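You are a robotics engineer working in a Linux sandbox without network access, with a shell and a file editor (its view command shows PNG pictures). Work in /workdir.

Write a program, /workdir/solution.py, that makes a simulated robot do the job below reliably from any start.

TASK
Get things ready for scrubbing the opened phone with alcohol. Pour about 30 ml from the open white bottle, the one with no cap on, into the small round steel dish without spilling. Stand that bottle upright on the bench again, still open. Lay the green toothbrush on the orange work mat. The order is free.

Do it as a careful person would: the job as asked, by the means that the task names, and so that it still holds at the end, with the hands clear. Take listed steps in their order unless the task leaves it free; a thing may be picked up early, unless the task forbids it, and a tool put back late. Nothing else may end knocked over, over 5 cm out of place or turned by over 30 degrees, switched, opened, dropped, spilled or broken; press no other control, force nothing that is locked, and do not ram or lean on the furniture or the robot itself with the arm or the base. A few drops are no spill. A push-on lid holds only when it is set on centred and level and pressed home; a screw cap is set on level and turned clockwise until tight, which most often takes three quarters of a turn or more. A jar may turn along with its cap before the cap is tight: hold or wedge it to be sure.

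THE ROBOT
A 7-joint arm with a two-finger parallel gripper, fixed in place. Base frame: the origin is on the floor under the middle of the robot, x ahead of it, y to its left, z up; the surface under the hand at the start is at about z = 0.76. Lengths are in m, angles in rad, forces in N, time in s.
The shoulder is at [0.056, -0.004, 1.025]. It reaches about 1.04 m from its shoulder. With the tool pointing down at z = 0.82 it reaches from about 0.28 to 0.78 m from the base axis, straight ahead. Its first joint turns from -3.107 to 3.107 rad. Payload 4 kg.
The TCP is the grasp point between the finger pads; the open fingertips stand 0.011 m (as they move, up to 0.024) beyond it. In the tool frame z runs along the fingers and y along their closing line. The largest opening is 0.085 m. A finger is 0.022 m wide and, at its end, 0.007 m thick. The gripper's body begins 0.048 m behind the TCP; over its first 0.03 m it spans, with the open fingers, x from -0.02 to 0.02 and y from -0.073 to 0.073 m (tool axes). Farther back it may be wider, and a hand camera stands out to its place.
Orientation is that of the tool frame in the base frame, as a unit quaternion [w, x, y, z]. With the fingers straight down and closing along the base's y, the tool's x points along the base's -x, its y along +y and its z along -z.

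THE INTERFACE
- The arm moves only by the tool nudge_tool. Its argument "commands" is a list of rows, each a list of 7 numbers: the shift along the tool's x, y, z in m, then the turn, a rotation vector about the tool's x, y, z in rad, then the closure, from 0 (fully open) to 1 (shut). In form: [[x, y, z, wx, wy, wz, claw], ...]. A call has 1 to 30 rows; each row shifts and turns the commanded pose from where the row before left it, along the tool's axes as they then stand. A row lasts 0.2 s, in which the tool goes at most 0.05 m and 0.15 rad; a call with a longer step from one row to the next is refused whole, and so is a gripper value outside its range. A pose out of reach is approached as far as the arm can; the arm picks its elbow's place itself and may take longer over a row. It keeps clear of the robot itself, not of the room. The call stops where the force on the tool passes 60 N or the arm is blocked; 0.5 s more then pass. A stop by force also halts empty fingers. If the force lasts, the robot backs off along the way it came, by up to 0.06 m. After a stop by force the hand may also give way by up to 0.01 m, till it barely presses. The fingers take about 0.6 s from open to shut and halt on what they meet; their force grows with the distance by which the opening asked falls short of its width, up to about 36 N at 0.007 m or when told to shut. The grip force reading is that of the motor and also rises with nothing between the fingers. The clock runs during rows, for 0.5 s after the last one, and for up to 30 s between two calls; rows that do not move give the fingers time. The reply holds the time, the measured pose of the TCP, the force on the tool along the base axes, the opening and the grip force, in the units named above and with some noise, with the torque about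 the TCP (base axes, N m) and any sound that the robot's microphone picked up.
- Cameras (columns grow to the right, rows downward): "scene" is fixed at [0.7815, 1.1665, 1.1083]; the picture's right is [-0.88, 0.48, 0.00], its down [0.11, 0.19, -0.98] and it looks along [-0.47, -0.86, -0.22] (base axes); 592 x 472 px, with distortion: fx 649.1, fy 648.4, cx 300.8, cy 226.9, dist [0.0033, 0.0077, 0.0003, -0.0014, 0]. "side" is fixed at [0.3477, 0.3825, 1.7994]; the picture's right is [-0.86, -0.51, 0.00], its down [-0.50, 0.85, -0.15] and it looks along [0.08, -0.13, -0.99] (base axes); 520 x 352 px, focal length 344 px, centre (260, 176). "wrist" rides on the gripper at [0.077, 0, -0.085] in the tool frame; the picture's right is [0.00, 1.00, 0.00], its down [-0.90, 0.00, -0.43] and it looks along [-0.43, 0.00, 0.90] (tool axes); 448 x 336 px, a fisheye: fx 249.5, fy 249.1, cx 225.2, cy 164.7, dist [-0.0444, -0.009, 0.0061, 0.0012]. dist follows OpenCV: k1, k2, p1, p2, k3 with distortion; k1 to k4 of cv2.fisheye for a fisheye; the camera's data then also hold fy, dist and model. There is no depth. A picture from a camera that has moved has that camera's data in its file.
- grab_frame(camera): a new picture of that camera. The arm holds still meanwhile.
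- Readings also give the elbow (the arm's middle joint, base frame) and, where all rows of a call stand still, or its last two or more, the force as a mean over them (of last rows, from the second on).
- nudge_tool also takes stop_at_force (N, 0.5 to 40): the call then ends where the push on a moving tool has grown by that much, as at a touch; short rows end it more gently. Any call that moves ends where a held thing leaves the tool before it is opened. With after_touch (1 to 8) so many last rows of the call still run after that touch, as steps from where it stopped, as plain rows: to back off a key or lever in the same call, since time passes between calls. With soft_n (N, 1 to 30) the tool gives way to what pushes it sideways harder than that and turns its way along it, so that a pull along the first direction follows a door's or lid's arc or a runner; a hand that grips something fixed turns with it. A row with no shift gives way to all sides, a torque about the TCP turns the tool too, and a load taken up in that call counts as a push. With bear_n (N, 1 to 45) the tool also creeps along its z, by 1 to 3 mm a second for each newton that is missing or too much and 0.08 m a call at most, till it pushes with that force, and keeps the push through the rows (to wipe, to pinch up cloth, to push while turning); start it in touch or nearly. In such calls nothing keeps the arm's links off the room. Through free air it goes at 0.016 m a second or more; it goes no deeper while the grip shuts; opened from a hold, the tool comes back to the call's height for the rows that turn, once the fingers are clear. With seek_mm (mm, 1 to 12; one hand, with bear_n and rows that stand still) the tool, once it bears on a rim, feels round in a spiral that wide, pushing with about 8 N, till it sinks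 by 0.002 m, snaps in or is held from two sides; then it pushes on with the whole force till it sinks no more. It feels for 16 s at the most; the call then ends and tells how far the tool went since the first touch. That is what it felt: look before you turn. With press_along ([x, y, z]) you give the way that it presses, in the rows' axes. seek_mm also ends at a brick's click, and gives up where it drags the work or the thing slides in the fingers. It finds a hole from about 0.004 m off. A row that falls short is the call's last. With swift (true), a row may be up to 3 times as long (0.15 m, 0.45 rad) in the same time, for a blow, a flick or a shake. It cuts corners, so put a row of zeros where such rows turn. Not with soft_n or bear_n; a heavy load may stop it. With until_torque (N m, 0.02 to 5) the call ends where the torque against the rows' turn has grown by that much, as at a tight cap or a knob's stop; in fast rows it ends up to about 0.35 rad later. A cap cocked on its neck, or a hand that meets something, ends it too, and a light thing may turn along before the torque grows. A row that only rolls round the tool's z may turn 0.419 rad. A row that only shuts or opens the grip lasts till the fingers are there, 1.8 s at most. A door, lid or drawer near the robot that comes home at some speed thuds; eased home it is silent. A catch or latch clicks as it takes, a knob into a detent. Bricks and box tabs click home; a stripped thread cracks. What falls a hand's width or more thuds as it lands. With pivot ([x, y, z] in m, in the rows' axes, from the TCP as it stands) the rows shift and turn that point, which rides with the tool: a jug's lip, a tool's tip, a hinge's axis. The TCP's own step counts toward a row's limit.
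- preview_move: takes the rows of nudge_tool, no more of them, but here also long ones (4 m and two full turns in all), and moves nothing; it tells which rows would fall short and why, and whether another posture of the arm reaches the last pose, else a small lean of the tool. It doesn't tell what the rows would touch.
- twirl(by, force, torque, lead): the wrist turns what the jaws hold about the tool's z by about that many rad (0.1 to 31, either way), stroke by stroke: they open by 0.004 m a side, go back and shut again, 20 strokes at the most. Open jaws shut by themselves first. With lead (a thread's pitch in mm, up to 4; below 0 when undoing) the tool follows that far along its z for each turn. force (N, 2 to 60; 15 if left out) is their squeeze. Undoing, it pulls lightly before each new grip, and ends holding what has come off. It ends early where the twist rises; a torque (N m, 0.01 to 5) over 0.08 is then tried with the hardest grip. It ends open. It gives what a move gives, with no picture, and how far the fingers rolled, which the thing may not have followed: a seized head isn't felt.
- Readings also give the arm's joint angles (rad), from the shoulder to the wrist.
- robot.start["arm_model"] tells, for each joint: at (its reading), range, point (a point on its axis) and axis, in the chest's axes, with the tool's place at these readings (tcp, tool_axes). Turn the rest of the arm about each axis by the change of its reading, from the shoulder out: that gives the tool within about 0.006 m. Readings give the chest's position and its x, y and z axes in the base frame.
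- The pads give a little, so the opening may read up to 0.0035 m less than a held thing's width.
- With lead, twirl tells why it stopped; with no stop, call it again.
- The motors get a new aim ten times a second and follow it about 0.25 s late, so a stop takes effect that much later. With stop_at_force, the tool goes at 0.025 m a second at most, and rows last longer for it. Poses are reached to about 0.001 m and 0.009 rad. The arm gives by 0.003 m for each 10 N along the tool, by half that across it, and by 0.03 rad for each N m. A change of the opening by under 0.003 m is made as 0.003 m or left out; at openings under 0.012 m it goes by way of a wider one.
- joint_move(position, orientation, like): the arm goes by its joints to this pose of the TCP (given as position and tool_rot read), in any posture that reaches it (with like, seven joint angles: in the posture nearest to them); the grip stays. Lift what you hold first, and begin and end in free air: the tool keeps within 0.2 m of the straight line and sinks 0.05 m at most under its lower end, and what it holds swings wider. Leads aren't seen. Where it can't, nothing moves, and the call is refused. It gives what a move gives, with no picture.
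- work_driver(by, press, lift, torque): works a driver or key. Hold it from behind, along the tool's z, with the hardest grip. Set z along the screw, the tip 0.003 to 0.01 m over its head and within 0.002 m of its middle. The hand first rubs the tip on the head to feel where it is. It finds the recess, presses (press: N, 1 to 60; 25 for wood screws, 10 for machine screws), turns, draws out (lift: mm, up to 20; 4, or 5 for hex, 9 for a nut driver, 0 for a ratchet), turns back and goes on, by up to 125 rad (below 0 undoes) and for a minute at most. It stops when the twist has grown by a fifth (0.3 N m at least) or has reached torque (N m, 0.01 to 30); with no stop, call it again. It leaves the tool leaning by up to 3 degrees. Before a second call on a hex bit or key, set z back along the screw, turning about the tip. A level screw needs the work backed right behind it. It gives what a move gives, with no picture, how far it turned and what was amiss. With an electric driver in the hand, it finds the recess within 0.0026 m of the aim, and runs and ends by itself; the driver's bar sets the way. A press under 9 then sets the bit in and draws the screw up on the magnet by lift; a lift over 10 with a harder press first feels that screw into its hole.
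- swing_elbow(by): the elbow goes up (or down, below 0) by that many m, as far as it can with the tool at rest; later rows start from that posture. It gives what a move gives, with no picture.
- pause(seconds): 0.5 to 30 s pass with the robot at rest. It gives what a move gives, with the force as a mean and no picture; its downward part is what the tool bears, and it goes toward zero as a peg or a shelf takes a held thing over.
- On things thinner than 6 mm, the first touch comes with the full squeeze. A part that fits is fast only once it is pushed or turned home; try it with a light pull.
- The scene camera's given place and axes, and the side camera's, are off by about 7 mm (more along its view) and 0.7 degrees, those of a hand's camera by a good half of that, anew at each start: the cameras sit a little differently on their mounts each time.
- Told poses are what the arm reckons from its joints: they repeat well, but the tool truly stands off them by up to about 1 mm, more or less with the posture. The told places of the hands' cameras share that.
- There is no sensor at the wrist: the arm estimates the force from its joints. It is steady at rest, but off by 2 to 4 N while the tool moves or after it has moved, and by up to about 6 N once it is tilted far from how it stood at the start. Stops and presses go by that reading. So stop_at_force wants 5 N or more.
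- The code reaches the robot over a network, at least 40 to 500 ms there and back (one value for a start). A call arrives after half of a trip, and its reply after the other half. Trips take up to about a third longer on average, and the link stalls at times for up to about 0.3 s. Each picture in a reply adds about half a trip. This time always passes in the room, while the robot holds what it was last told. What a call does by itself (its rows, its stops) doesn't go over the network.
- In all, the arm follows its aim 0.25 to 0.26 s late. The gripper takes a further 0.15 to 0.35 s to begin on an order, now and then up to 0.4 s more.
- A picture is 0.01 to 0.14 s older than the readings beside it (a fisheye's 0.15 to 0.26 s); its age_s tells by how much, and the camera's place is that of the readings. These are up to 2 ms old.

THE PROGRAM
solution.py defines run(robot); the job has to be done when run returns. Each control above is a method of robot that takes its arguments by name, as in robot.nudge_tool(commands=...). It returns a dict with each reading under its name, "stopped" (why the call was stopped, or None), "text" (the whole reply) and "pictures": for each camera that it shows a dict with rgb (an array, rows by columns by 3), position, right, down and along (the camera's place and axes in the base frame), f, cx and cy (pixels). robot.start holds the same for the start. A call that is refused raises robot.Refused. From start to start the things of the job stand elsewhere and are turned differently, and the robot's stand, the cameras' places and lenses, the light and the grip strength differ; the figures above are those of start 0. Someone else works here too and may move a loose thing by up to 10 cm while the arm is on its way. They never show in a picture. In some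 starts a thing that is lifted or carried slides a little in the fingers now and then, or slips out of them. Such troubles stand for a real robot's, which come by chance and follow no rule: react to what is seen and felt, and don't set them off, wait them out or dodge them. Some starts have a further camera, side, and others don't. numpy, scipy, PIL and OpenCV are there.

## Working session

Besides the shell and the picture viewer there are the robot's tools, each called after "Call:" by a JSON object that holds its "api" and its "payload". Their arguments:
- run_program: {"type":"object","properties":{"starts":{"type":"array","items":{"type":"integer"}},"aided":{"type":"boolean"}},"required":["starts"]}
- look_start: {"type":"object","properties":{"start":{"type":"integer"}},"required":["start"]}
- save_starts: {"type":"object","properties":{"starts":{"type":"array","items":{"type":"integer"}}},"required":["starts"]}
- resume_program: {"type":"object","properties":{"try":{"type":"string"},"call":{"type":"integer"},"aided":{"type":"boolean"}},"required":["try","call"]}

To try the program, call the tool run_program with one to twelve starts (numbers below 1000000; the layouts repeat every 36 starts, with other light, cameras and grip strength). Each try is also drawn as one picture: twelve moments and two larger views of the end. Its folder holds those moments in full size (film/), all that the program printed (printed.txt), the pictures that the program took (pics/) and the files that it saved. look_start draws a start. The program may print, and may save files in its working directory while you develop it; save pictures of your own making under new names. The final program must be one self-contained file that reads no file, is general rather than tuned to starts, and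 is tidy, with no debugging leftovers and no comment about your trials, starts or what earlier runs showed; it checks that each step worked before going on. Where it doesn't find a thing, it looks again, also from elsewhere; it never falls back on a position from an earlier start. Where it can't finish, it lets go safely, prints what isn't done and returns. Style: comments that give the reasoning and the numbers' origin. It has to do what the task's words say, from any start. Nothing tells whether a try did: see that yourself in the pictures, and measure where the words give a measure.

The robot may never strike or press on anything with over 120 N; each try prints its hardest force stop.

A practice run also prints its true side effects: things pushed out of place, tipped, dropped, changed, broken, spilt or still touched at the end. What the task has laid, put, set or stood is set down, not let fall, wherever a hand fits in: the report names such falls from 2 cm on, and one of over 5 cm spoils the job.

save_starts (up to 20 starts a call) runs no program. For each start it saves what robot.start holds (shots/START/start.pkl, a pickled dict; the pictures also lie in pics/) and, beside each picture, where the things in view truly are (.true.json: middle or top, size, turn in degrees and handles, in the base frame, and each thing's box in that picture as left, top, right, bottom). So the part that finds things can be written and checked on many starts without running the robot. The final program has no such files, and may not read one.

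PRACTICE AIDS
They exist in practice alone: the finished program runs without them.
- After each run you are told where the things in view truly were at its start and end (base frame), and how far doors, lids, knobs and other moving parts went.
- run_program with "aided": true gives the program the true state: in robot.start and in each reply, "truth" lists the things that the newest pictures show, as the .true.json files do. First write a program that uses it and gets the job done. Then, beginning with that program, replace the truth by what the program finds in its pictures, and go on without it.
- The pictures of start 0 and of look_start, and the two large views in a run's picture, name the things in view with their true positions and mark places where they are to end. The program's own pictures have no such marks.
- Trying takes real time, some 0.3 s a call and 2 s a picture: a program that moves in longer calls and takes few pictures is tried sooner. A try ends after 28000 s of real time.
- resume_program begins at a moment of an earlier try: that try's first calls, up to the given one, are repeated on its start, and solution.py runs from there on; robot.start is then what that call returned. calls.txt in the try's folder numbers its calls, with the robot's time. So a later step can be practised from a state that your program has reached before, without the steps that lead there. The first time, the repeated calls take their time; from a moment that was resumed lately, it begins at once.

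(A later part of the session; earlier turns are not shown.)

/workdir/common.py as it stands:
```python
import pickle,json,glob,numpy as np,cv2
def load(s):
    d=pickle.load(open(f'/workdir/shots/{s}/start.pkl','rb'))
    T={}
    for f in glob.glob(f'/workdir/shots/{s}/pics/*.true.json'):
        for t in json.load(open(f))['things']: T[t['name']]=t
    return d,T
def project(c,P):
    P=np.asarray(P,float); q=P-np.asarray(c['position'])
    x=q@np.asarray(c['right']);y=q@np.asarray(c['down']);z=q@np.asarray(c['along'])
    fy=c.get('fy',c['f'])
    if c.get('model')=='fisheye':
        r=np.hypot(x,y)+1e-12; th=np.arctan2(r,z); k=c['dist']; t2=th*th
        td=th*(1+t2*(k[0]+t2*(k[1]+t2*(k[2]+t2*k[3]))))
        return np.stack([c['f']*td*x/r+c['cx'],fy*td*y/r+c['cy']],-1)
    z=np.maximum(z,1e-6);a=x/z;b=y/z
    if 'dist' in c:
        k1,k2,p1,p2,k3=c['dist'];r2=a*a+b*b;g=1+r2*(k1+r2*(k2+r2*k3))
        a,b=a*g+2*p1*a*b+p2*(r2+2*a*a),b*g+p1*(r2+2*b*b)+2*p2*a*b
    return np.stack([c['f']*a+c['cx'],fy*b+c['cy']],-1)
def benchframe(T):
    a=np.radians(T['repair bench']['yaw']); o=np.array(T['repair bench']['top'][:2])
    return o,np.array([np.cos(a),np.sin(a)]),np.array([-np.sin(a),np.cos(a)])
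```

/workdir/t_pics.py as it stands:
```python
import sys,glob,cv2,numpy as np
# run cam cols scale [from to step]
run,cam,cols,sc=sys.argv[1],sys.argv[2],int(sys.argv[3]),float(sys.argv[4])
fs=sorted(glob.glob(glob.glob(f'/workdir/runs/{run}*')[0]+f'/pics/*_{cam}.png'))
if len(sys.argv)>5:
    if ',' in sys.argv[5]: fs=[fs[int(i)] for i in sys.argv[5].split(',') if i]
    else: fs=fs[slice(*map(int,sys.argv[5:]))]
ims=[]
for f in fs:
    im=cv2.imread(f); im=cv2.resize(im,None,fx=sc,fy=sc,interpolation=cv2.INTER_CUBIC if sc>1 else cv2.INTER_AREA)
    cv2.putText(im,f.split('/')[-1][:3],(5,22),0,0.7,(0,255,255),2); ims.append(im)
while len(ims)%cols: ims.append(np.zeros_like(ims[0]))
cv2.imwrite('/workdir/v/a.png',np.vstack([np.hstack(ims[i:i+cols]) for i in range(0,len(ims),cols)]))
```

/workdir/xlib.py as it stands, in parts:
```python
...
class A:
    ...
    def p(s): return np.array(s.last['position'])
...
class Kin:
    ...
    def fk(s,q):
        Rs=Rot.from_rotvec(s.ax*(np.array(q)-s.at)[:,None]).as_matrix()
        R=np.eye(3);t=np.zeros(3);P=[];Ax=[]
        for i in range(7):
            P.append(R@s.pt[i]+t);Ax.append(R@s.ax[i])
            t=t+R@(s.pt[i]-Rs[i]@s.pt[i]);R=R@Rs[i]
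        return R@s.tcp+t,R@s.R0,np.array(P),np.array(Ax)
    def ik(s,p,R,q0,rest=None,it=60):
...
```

Call:
{"api": "resume_program", "payload": {"try": "004_start0", "call": 20, "aided": true}}

```text
start 0: the program ran to its end; ended at 91 s after 46 calls; force stops 0; side effects: alcohol refill is still touched; picture: runs/005_start0/film.png
truly, at the start (base frame, m): alcohol refill bottle middle [0.597, 0.478, 0.817], turned 101.0 degrees; steel dish middle [0.516, 0.574, 0.771], turned 35.0 degrees; repair bench top [0.63, 0.572, 0.76], turned -45.0 degrees; cleaning toothbrush middle [0.409, 0.407, 0.766], turned -109.0 degrees; silicone work mat middle [0.285, 0.52, 0.761], turned -47.0 degrees; bath start button middle [0.614, -0.034, 0.81], slid to -0.0 (shut 0.0, open 0.002); small display middle [0.526, 0.112, 0.761], turned -44.0 degrees; bath lid middle [0.694, -0.064, 0.848], turned to -0.0 degrees (shut 0.0, open 100.0); large data plug middle [0.447, -0.1, 0.763], turned -45.0 degrees; booster button middle [0.479, -0.192, 0.784], slid to -0.0 (shut 0.0, open 0.002); small data plug middle [0.386, -0.161, 0.763], turned -45.0 degrees; ultrasonic bath middle [0.68, -0.051, 0.802], turned -135.0 degrees; heating plate dial middle [0.735, 0.107, 0.821], turned to 0.0 degrees (shut 0.0, open 180.0); battery booster middle [0.534, -0.201, 0.774], turned -135.0 degrees; black data lead middle [0.318, -0.031, 0.715]; button phone board middle [0.495, 0.273, 0.768], turned -51.0 degrees
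truly, at the end (base frame, m): alcohol refill bottle middle [0.53, 0.558, 0.842], turned 101.0 degrees; steel dish middle [0.516, 0.574, 0.771], turned 35.0 degrees; repair bench top [0.63, 0.572, 0.76], turned -45.0 degrees; cleaning toothbrush middle [0.409, 0.407, 0.766], turned -109.0 degrees; silicone work mat middle [0.285, 0.52, 0.761], turned -47.0 degrees; opening pick middle [0.571, 0.602, 0.761], turned -5.0 degrees; opening pick middle [0.599, 0.581, 0.761], turned 65.0 degrees; tin lid middle [0.414, 0.567, 0.77], turned -45.0 degrees; solder paste tin middle [0.414, 0.567, 0.766], turned -45.0 degrees; bottle side middle [0.445, 0.679, 0.797], slid to -0.0 (shut 0.0, open 0.005); replacement battery middle [0.633, 0.661, 0.762], turned -42.0 degrees; spout cap middle [0.435, 0.69, 0.867], turned -45.0 degrees; alcohol squeeze bottle middle [0.435, 0.69, 0.802], turned -45.0 degrees; parts tray middle [0.682, 0.534, 0.767], turned -45.0 degrees; plastic opening wedge middle [0.531, 0.399, 0.762], turned -57.0 degrees; customer phone middle [0.572, 0.726, 0.764], turned -47.0 degrees
truly, parts that move: bath start button slides from 0 (shut) to 2 (open) mm: -0 at the start, -0 to -0 on the way, -0 at the end; bath lid turns from 0 (shut) to 100 (open) degrees: -0 at the start, -0 to -0 on the way, -0 at the end; booster button slides from 0 (shut) to 2 (open) mm: -0 at the start, -0 to -0 on the way, -0 at the end; heating plate dial turns from 0 (shut) to 180 (open) degrees: 0 at the start, 0 to 0 on the way, 0 at the end; syringe plunger slides from 0 (shut) to 19 (open) mm: 0 at the start, 0 to 0 on the way, 0 at the end; zoom knob turns from 0 (shut) to 270 (open) degrees: 0 at the start, 0 to 0 on the way, 0 at the end; microscope head slides from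 -20 (shut) to 20 (open) mm: -0.3 at the start, -0.3 to -0.3 on the way, -0.3 at the end; bottle side slides from 0 (shut) to 5 (open) mm: -0 at the start, -0 to -0 on the way, -0 at the end
] F [-1.7, -3.5, -0.9] T [0.5, -0.12, 0.16] gap 0.053 36.2 [1.3, 1.11, 0.78, 1.613, 0.592, -0.492, 0.668] None []
p 68.6 [0.5892, 0.5587, 0.8187] F [-1.6, -3.5, -0.9] T [0.48, -0.11, 0.19] gap 0.053 35.3 [1.3, 1.11, 0.78, 1.613, 0.592, -0.492, 0.668] None []
[{'name': 'alcohol refill bottle', 'centre': [0.582, 0.56, 0.82], 'size': [0.054, 0.054, 0.115], 'yaw': -153.0, 'tilt': 81, 'foot_top_z': [0.781, 0.858]}, {'name': 'steel dish', 'centre': [0.516, 0.574, 0.771], 'size': [0.068, 0.066, 0.023], 'yaw': 35.0, 'tilt': 0, 'foot_top_z': [0.76, 0.783]}]
tilt85 70.2 [0.5888, 0.5626, 0.8158] F [-2.5, -2.5, -1.0] T [0.38, -0.14, 0.04] gap 0.053 35.4 [1.321, 1.136, 0.819, 1.609, 0.59, -0.517, 0.721] None []
p 73.4 [0.5888, 0.5625, 0.8161] F [-2.5, -2.3, -1.0] T [0.38, -0.15, 0.02] gap 0.053 34.8 [1.321, 1.136, 0.817, 1.609, 0.592, -0.515, 0.719] None []
[{'name': 'alcohol refill bottle', 'centre': [0.581, 0.563, 0.816], 'size': [0.054, 0.054, 0.115], 'yaw': -128.0, 'tilt': 85, 'foot_top_z': [0.78, 0.852]}, {'name': 'steel dish', 'centre': [0.516, 0.574, 0.771], 'size': [0.068, 0.066, 0.023], 'yaw': 35.0, 'tilt': 0, 'foot_top_z': [0.76, 0.783]}]
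tilt88 75.5 [0.5894, 0.566, 0.8183] F [-2.2, 0.1, -1.5] T [0.25, -0.09, -0.19] gap 0.053 35.1 [1.333, 1.143, 0.838, 1.597, 0.618, -0.506, 0.754] None []
p 78.6 [0.5893, 0.5662, 0.8186] F [-2.5, -0.5, -1.4] T [0.3, -0.08, -0.13] gap 0.053 35.5 [1.333, 1.143, 0.838, 1.597, 0.618, -0.506, 0.754] None []
[{'name': 'alcohol refill bottle', 'centre': [0.582, 0.567, 0.818], 'size': [0.054, 0.054, 0.115], 'yaw': -108.0, 'tilt': 88, 'foot_top_z': [0.784, 0.853]}, {'name': 'steel dish', 'centre': [0.516, 0.574, 0.771], 'size': [0.068, 0.066, 0.023], 'yaw': 35.0, 'tilt': 0, 'foot_top_z': [0.76, 0.783]}]
tilt91 80.2 [0.5883, 0.5698, 0.822] F [-1.6, -2.3, -0.2] T [0.31, 0.11, 0.01] gap 0.053 35.4 [1.349, 1.148, 0.862, 1.588, 0.649, -0.508, 0.796] None []
p 83.4 [0.5885, 0.5697, 0.8219] F [-2.0, -1.9, 0.0] T [0.31, 0.11, -0.05] gap 0.053 34.6 [1.349, 1.148, 0.862, 1.59, 0.648, -0.508, 0.796] None []
[{'name': 'alcohol refill bottle', 'centre': [0.581, 0.57, 0.821], 'size': [0.054, 0.054, 0.115], 'yaw': -90.0, 'tilt': 91, 'foot_top_z': [0.788, 0.855]}, {'name': 'steel dish', 'centre': [0.516, 0.574, 0.771], 'size': [0.068, 0.066, 0.023], 'yaw': 35.0, 'tilt': 0, 'foot_top_z': [0.76, 0.783]}]
path 89.7 [0.5292, 0.5583, 0.8345] F [-1.2, -4.0, -0.5] T [0.49, 0.0, 0.21] gap 0.053 34.8 [1.129, 0.911, 0.283, 1.754, -0.136, -0.44, -0.185] None []
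```

```bash
cd /workdir; grep -v '^\[' runs/005_start0/printed.txt | cut -c1-230; python3 t_pics.py 005 wrist 4 1.05; cp v/a.png v/b.png; python3 t_pics.py 005 scene 2 1.5
```

```text
p 36.2 [0.5964, 0.4774, 0.8599] F [-2.8, -2.9, -1.7] T [0.52, -0.24, -0.1] gap 0.053 35.7 [0.815, 0.826, 0.136, 1.805, 0.141, -0.452, -0.209] None []
move 38.5 [0.5293, 0.5583, 0.8547] F [-0.1, -2.4, -1.3] T [0.34, -0.02, 0.26] gap 0.053 35.4 [1.136, 0.867, 0.295, 1.752, -0.119, -0.391, -0.199] None []
tilt30 42.2 [0.5573, 0.5419, 0.8416] F [-1.2, -3.2, -0.2] T [0.42, 0.08, 0.31] gap 0.053 35.3 [1.15, 0.918, 0.429, 1.738, 0.187, -0.419, 0.113] None []
tilt50 45.0 [0.5731, 0.5425, 0.8375] F [-1.8, -0.9, -2.7] T [0.37, -0.47, 0.02] gap 0.053 35.7 [1.194, 0.969, 0.55, 1.703, 0.351, -0.44, 0.328] None []
tilt60 47.0 [0.5796, 0.5434, 0.8322] F [-1.5, -1.4, -0.3] T [0.26, -0.11, 0.0] gap 0.053 35.6 [1.222, 1.004, 0.613, 1.684, 0.422, -0.454, 0.436] None []
tilt65 48.6 [0.5831, 0.5465, 0.8315] F [-2.4, -3.4, 0.3] T [0.25, -0.25, 0.06] gap 0.053 35.5 [1.241, 1.028, 0.663, 1.67, 0.482, -0.478, 0.469] None []
tilt70 50.2 [0.5851, 0.5493, 0.8262] F [-0.8, -1.0, -0.8] T [0.28, -0.13, 0.01] gap 0.053 35.4 [1.258, 1.052, 0.696, 1.656, 0.508, -0.483, 0.524] None []
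p 53.4 [0.5853, 0.5492, 0.8265] F [-1.6, -1.5, -0.9] T [0.31, -0.19, -0.01] gap 0.053 35.5 [1.257, 1.052, 0.696, 1.656, 0.508, -0.483, 0.524] None []
tilt74 55.1 [0.5875, 0.5524, 0.8245] F [-2.8, -1.8, 0.2] T [0.22, -0.15, 0.04] gap 0.053 35.2 [1.278, 1.073, 0.73, 1.641, 0.531, -0.48, 0.574] None []
p 58.3 [0.5875, 0.5522, 0.8245] F [-2.9, -1.7, 0.3] T [0.2, -0.13, 0.03] gap 0.053 36.0 [1.278, 1.073, 0.73, 1.641, 0.531, -0.48, 0.572] None []
tilt78 60.1 [0.5875, 0.5562, 0.8214] F [-1.7, -1.7, -1.8] T [0.33, -0.23, 0.15] gap 0.053 35.5 [1.292, 1.094, 0.759, 1.632, 0.552, -0.499, 0.623] None []
p 63.3 [0.5877, 0.5561, 0.8218] F [-1.7, -1.6, -1.8] T [0.32, -0.22, 0.14] gap 0.053 36.2 [1.292, 1.094, 0.759, 1.632, 0.552, -0.499, 0.623] None []
tilt82 65.4 [0.5894, 0.5589, 0.8189] F [-1.7, -3.5, -0.9] T [0.5, -0.12, 0.16] gap 0.053 36.2 [1.3, 1.11, 0.78, 1.613, 0.592, -0.492, 0.668] None []
p 68.6 [0.5892, 0.5587, 0.8187] F [-1.6, -3.5, -0.9] T [0.48, -0.11, 0.19] gap 0.053 35.3 [1.3, 1.11, 0.78, 1.613, 0.592, -0.492, 0.668] None []
tilt85 70.2 [0.5888, 0.5626, 0.8158] F [-2.5, -2.5, -1.0] T [0.38, -0.14, 0.04] gap 0.053 35.4 [1.321, 1.136, 0.819, 1.609, 0.59, -0.517, 0.721] None []
p 73.4 [0.5888, 0.5625, 0.8161] F [-2.5, -2.3, -1.0] T [0.38, -0.15, 0.02] gap 0.053 34.8 [1.321, 1.136, 0.817, 1.609, 0.592, -0.515, 0.719] None []
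tilt88 75.5 [0.5894, 0.566, 0.8183] F [-2.2, 0.1, -1.5] T [0.25, -0.09, -0.19] gap 0.053 35.1 [1.333, 1.143, 0.838, 1.597, 0.618, -0.506, 0.754] None []
p 78.6 [0.5893, 0.5662, 0.8186] F [-2.5, -0.5, -1.4] T [0.3, -0.08, -0.13] gap 0.053 35.5 [1.333, 1.143, 0.838, 1.597, 0.618, -0.506, 0.754] None []
tilt91 80.2 [0.5883, 0.5698, 0.822] F [-1.6, -2.3, -0.2] T [0.31, 0.11, 0.01] gap 0.053 35.4 [1.349, 1.148, 0.862, 1.588, 0.649, -0.508, 0.796] None []
p 83.4 [0.5885, 0.5697, 0.8219] F [-2.0, -1.9, 0.0] T [0.31, 0.11, -0.05] gap 0.053 34.6 [1.349, 1.148, 0.862, 1.59, 0.648, -0.508, 0.796] None []
path 89.7 [0.5292, 0.5583, 0.8345] F [-1.2, -4.0, -0.5] T [0.49, 0.0, 0.21] gap 0.053 34.8 [1.129, 0.911, 0.283, 1.754, -0.136, -0.44, -0.185] None []
```

View /workdir/v/b.png

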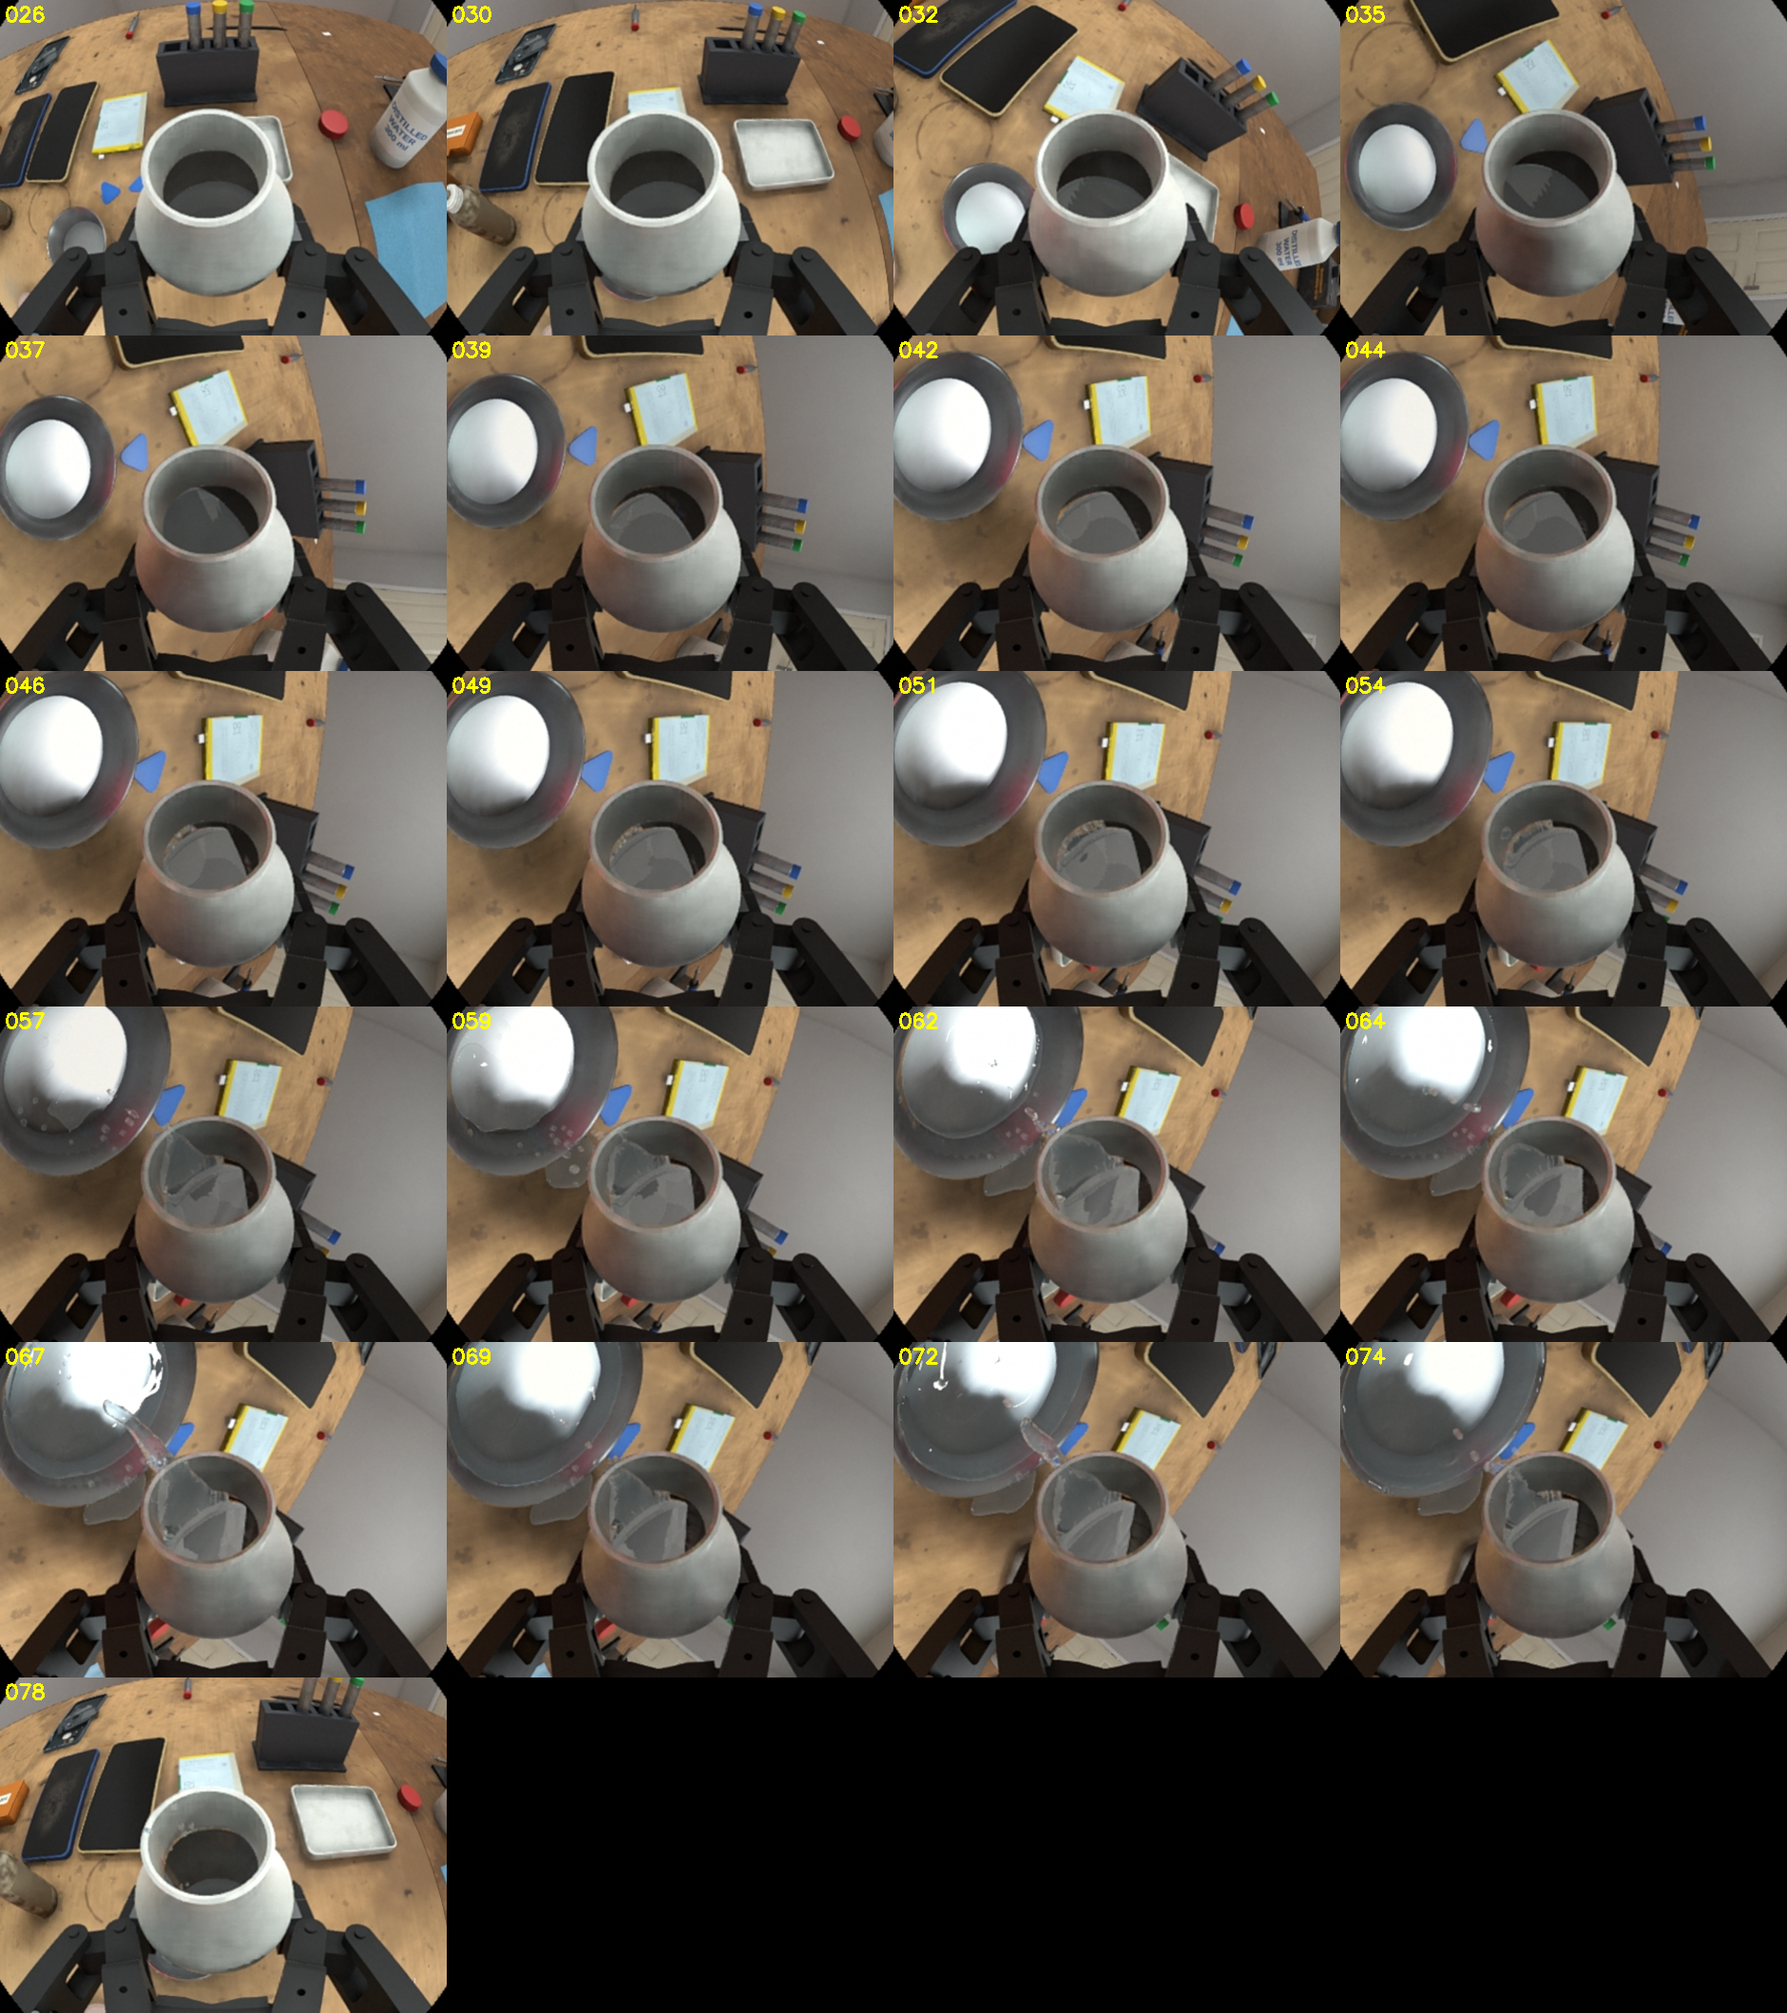

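View /workdir/v/a.png

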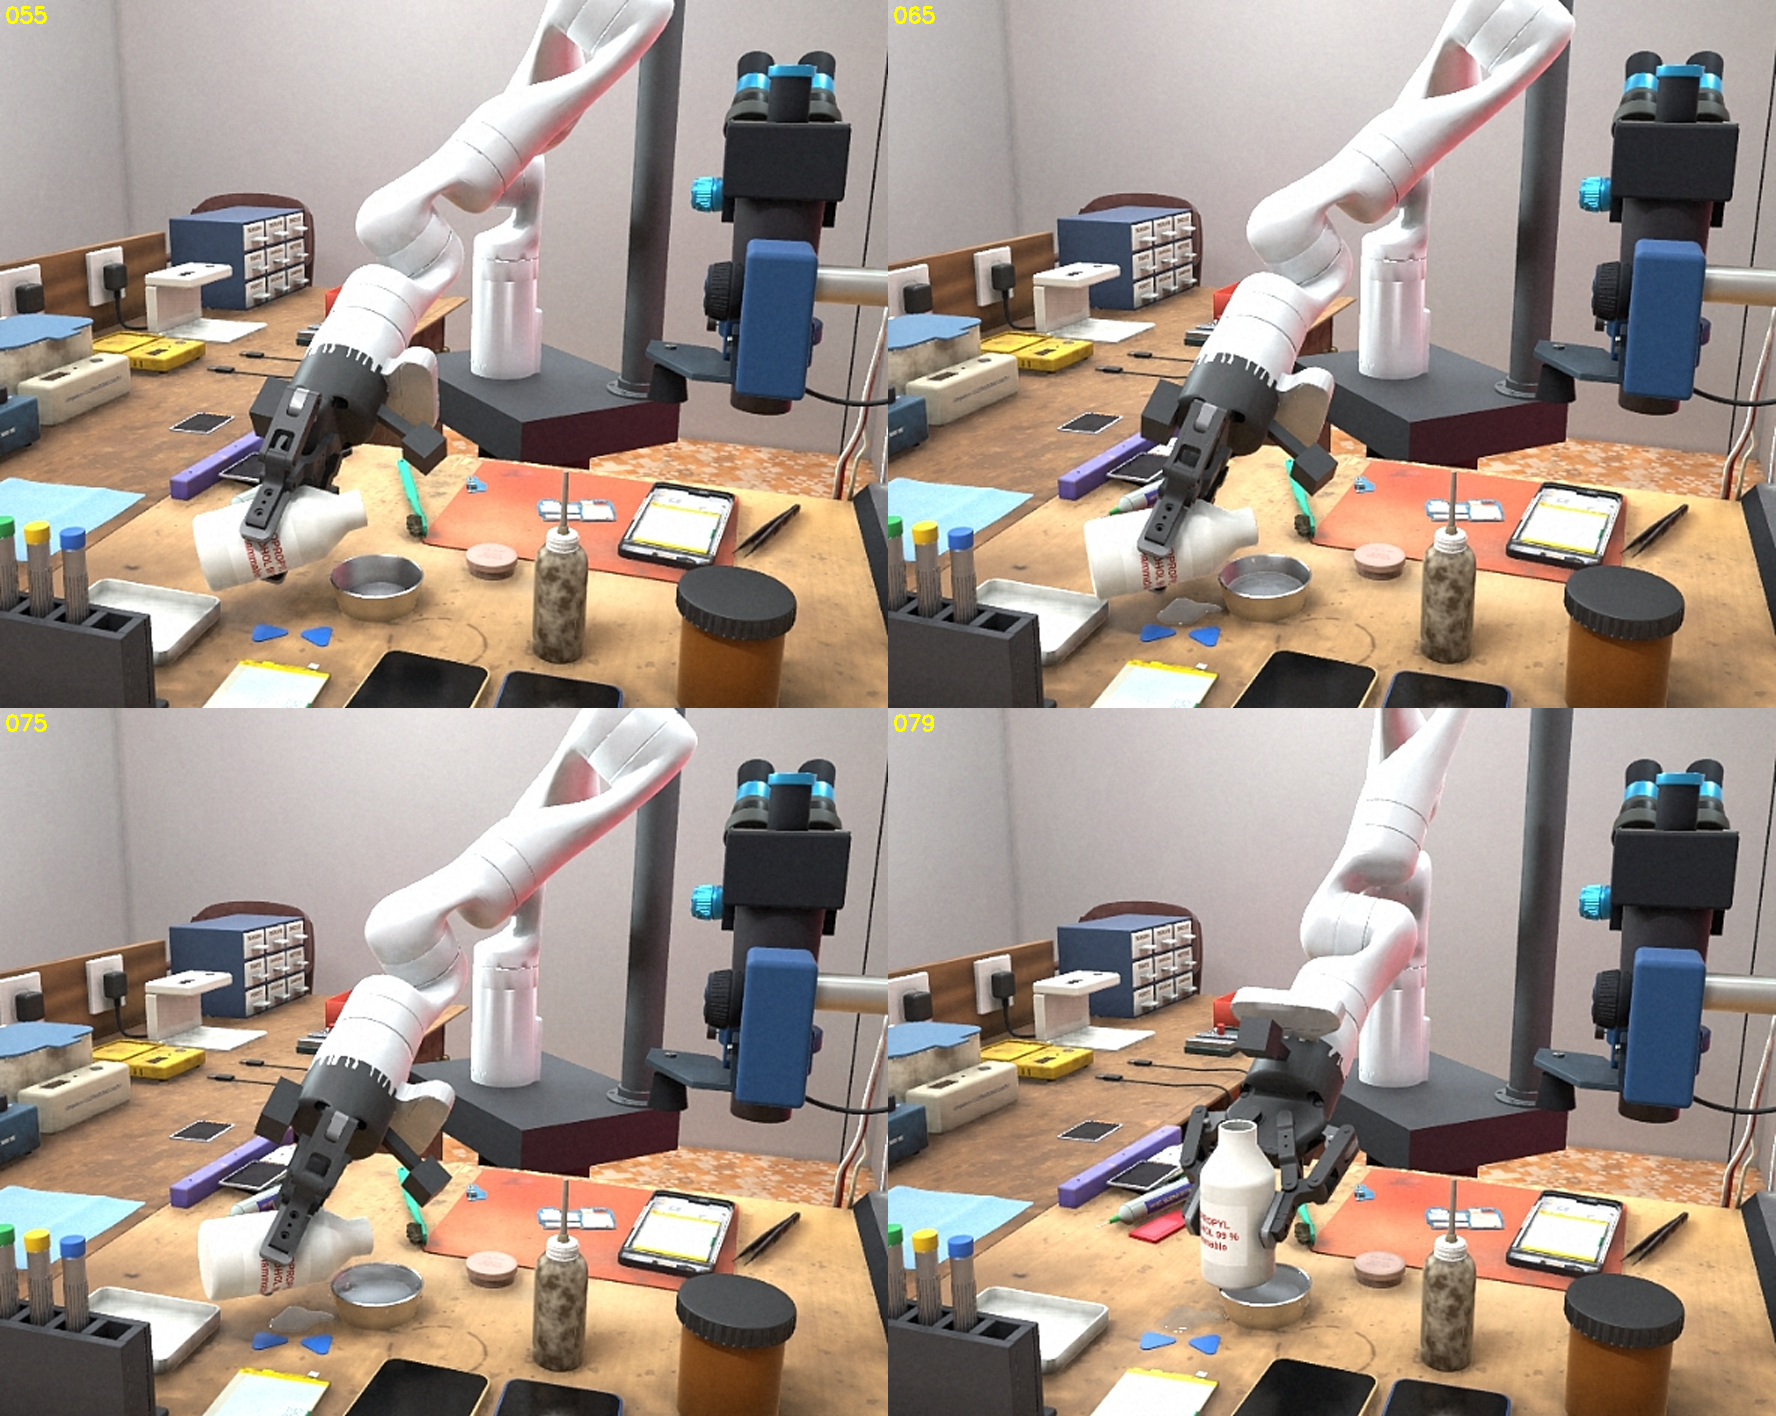

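```bash
cd /workdir; python3 - <<'E'
import cv2,numpy as np
P='runs/005_start0/pics/'
def c(n,box,s,g=1):
    im=cv2.imread(P+n+'.png')[box[1]:box[3],box[0]:box[2]]
    im=np.clip(im.astype(float)*g,0,255).astype(np.uint8)
    return cv2.resize(im,None,fx=s,fy=s,interpolation=cv2.INTER_CUBIC)
r1=np.hstack([c(n+'_wrist',(0,0,280,230),2.2,1.4) for n in('057','059','064')])
r2=np.hstack([c(n+'_wrist',(135,105,275,220),4.4,3) for n in('026','030','078')])
r3=np.hstack([c(n+'_scene',(150,330,290,440),4.4,1) for n in('055','065','079')])
cv2.imwrite('v/a.png',np.vstack([r1,r2,r3]))
E
```

```text
(no output)
```

View /workdir/v/a.png

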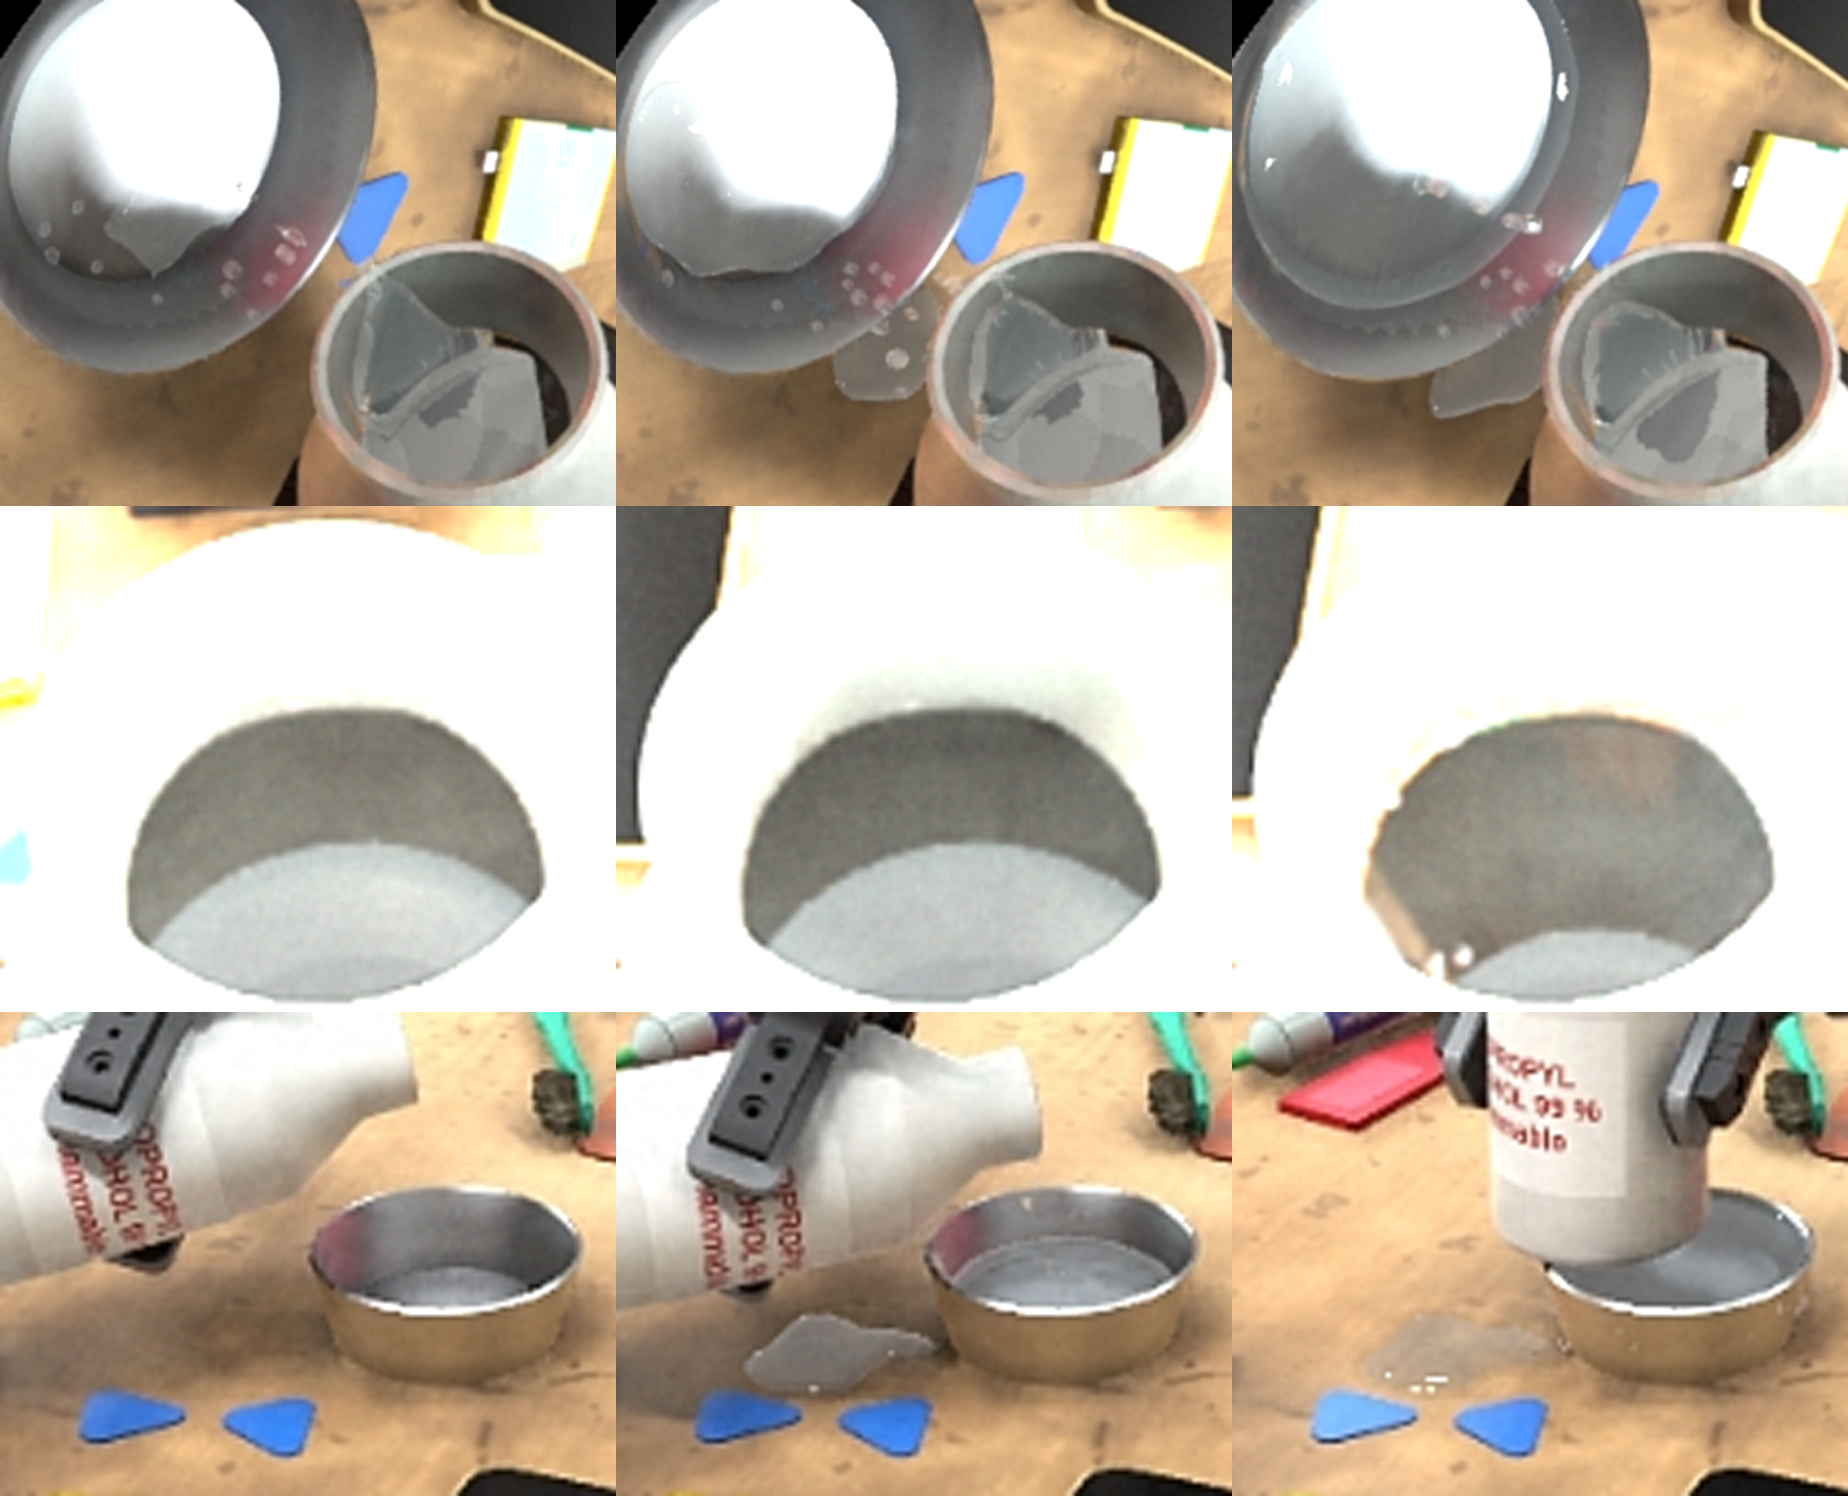

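```bash
cd /workdir; cat > t_k.py <<'E'
from common import *
from xlib import *
np.set_printoptions(precision=3,suppress=True,linewidth=150)
d,T=load(0);k=Kin(d)
L=[r for t,r in pickle.load(open('runs/004_start0/log.pkl','rb'))+pickle.load(open('runs/005_start0/log.pkl','rb')) if 'joint angles' in r and t not in('p','pause','grip')]
for a,b in zip(L,L[1:]):
    q=np.array(a['joint angles']);pa,Ra=k.fk(q)[:2];pb,Rb=k.fk(b['joint angles'])[:2]
    rv=Rot.from_matrix(Ra.T@Rb).as_rotvec()
    for t in np.linspace(0,1,20)[1:]:
        q,e=k.ik(pa+t*(pb-pa),Ra@Rot.from_rotvec(rv*t).as_matrix(),q)
    print(np.array(b['joint angles']),q-b['joint angles'],round(b['joint angles'][2]-a['joint angles'][2],3))
E
python3 t_k.py
```

```text
[ 0.574  0.442 -0.223  1.492  0.15   0.791 -0.113] [ 0.001 -0.     0.002  0.    -0.001 -0.     0.001] 0.032
[ 0.627  0.723 -0.178  1.337  0.197  0.656 -0.136] [-0.  0. -0. -0.  0.  0. -0.] 0.045
[ 0.831  0.576  0.152  1.998  0.187 -0.398 -0.225] [-0.004 -0.    -0.005 -0.    -0.005  0.     0.007] 0.33
[ 0.846  0.766  0.173  2.03   0.12  -0.616 -0.197] [ 0.006  0.001  0.009  0.     0.006 -0.001 -0.01 ] 0.021
[ 0.826  0.937  0.154  1.794  0.119 -0.55  -0.211] [ 0.003  0.     0.005  0.     0.004 -0.    -0.007] -0.019
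[ 0.815  0.826  0.136  1.805  0.141 -0.452 -0.209] [ 0.003  0.     0.005  0.     0.005 -0.    -0.007] -0.018
[ 1.136  0.867  0.295  1.752 -0.119 -0.391 -0.199] [-0.009 -0.002 -0.014 -0.    -0.017 -0.001  0.024] 0.159
[ 1.15   0.918  0.429  1.738  0.187 -0.419  0.113] [ 0.002  0.001  0.004  0.     0.004 -0.    -0.007] 0.134
[ 1.194  0.969  0.55   1.703  0.351 -0.44   0.328] [ 0.002  0.001  0.003  0.     0.004 -0.001 -0.006] 0.121
[ 1.222  1.004  0.613  1.684  0.422 -0.454  0.436] [ 0.001  0.001  0.002  0.     0.002 -0.001 -0.004] 0.063
[ 1.241  1.028  0.663  1.67   0.482 -0.478  0.469] [-0.009 -0.006 -0.017 -0.    -0.014  0.006  0.026] 0.05
[ 1.258  1.052  0.696  1.656  0.508 -0.483  0.524] [ 0.001  0.001  0.002  0.     0.002 -0.001 -0.003] 0.033
[ 1.278  1.073  0.73   1.641  0.531 -0.48   0.574] [ 0.001  0.     0.001  0.     0.001 -0.    -0.002] 0.034
[ 1.292  1.094  0.759  1.632  0.552 -0.499  0.623] [ 0.001  0.     0.001  0.     0.001 -0.    -0.001] 0.029
[ 1.3    1.11   0.78   1.613  0.592 -0.492  0.668] [ 0.001  0.001  0.002  0.     0.001 -0.001 -0.003] 0.021
[ 1.321  1.136  0.819  1.609  0.59  -0.517  0.721] [ 0.001  0.001  0.001  0.     0.001 -0.001 -0.002] 0.039
[ 1.333  1.143  0.838  1.597  0.618 -0.506  0.754] [ 0.001  0.001  0.001  0.     0.001 -0.001 -0.002] 0.019
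[ 1.349  1.148  0.862  1.588  0.649 -0.508  0.796] [ 0.001  0.001  0.001  0.     0.001 -0.001 -0.002] 0.024
[ 1.129  0.911  0.283  1.754 -0.136 -0.44  -0.185] [-0.001 -0.    -0.001 -0.    -0.001 -0.     0.002] -0.579
```

```bash
cd /workdir; cat > t_box.py <<'E'
from common import *
import itertools
boxes=[(-0.385,-0.30,-0.40,-0.26,1.03,1.14),(-0.385,-0.30,-0.49,-0.38,1.08,1.22),(-0.31,-0.278,-0.37,-0.335,1.03,1.065),(-0.385,-0.30,-0.37,-0.16,0.88,1.03),(-0.33,-0.265,-0.24,-0.17,0.88,0.935),(-0.24,-0.20,-0.074,-0.034,0.76,0.90)]
def draw(s,cam,sc=1.0):
    d,T=load(s);o,u,v=benchframe(T);c=d['pictures'][cam]
    im=cv2.resize(np.clip(c['rgb'][...,::-1]*1.3,0,255).astype(np.uint8),(592,472) if cam=='scene' else None,fx=592/520,fy=592/520);k=im.shape[1]/c['rgb'].shape[1]
    for b in boxes:
        V=np.array([[*(o+x*u+y*v),z] for x,y,z in itertools.product(b[:2],b[2:4],b[4:])]);p=(project(c,V)*k).astype(int)
        for i in range(8):
            for m in(1,2,4):
                if not i&m: cv2.line(im,tuple(p[i].tolist()),tuple(p[i|m].tolist()),(0,255,0),1)
    return im
cv2.imwrite('v/a.png',np.vstack([np.hstack([draw(s,'scene') for s in(3,7,0)]),np.hstack([draw(s,'scene') for s in(33,12,9)]),np.hstack([draw(s,'side') for s in(1,7,14)])]))
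E
python3 t_box.py
```

```text
(no output)
```

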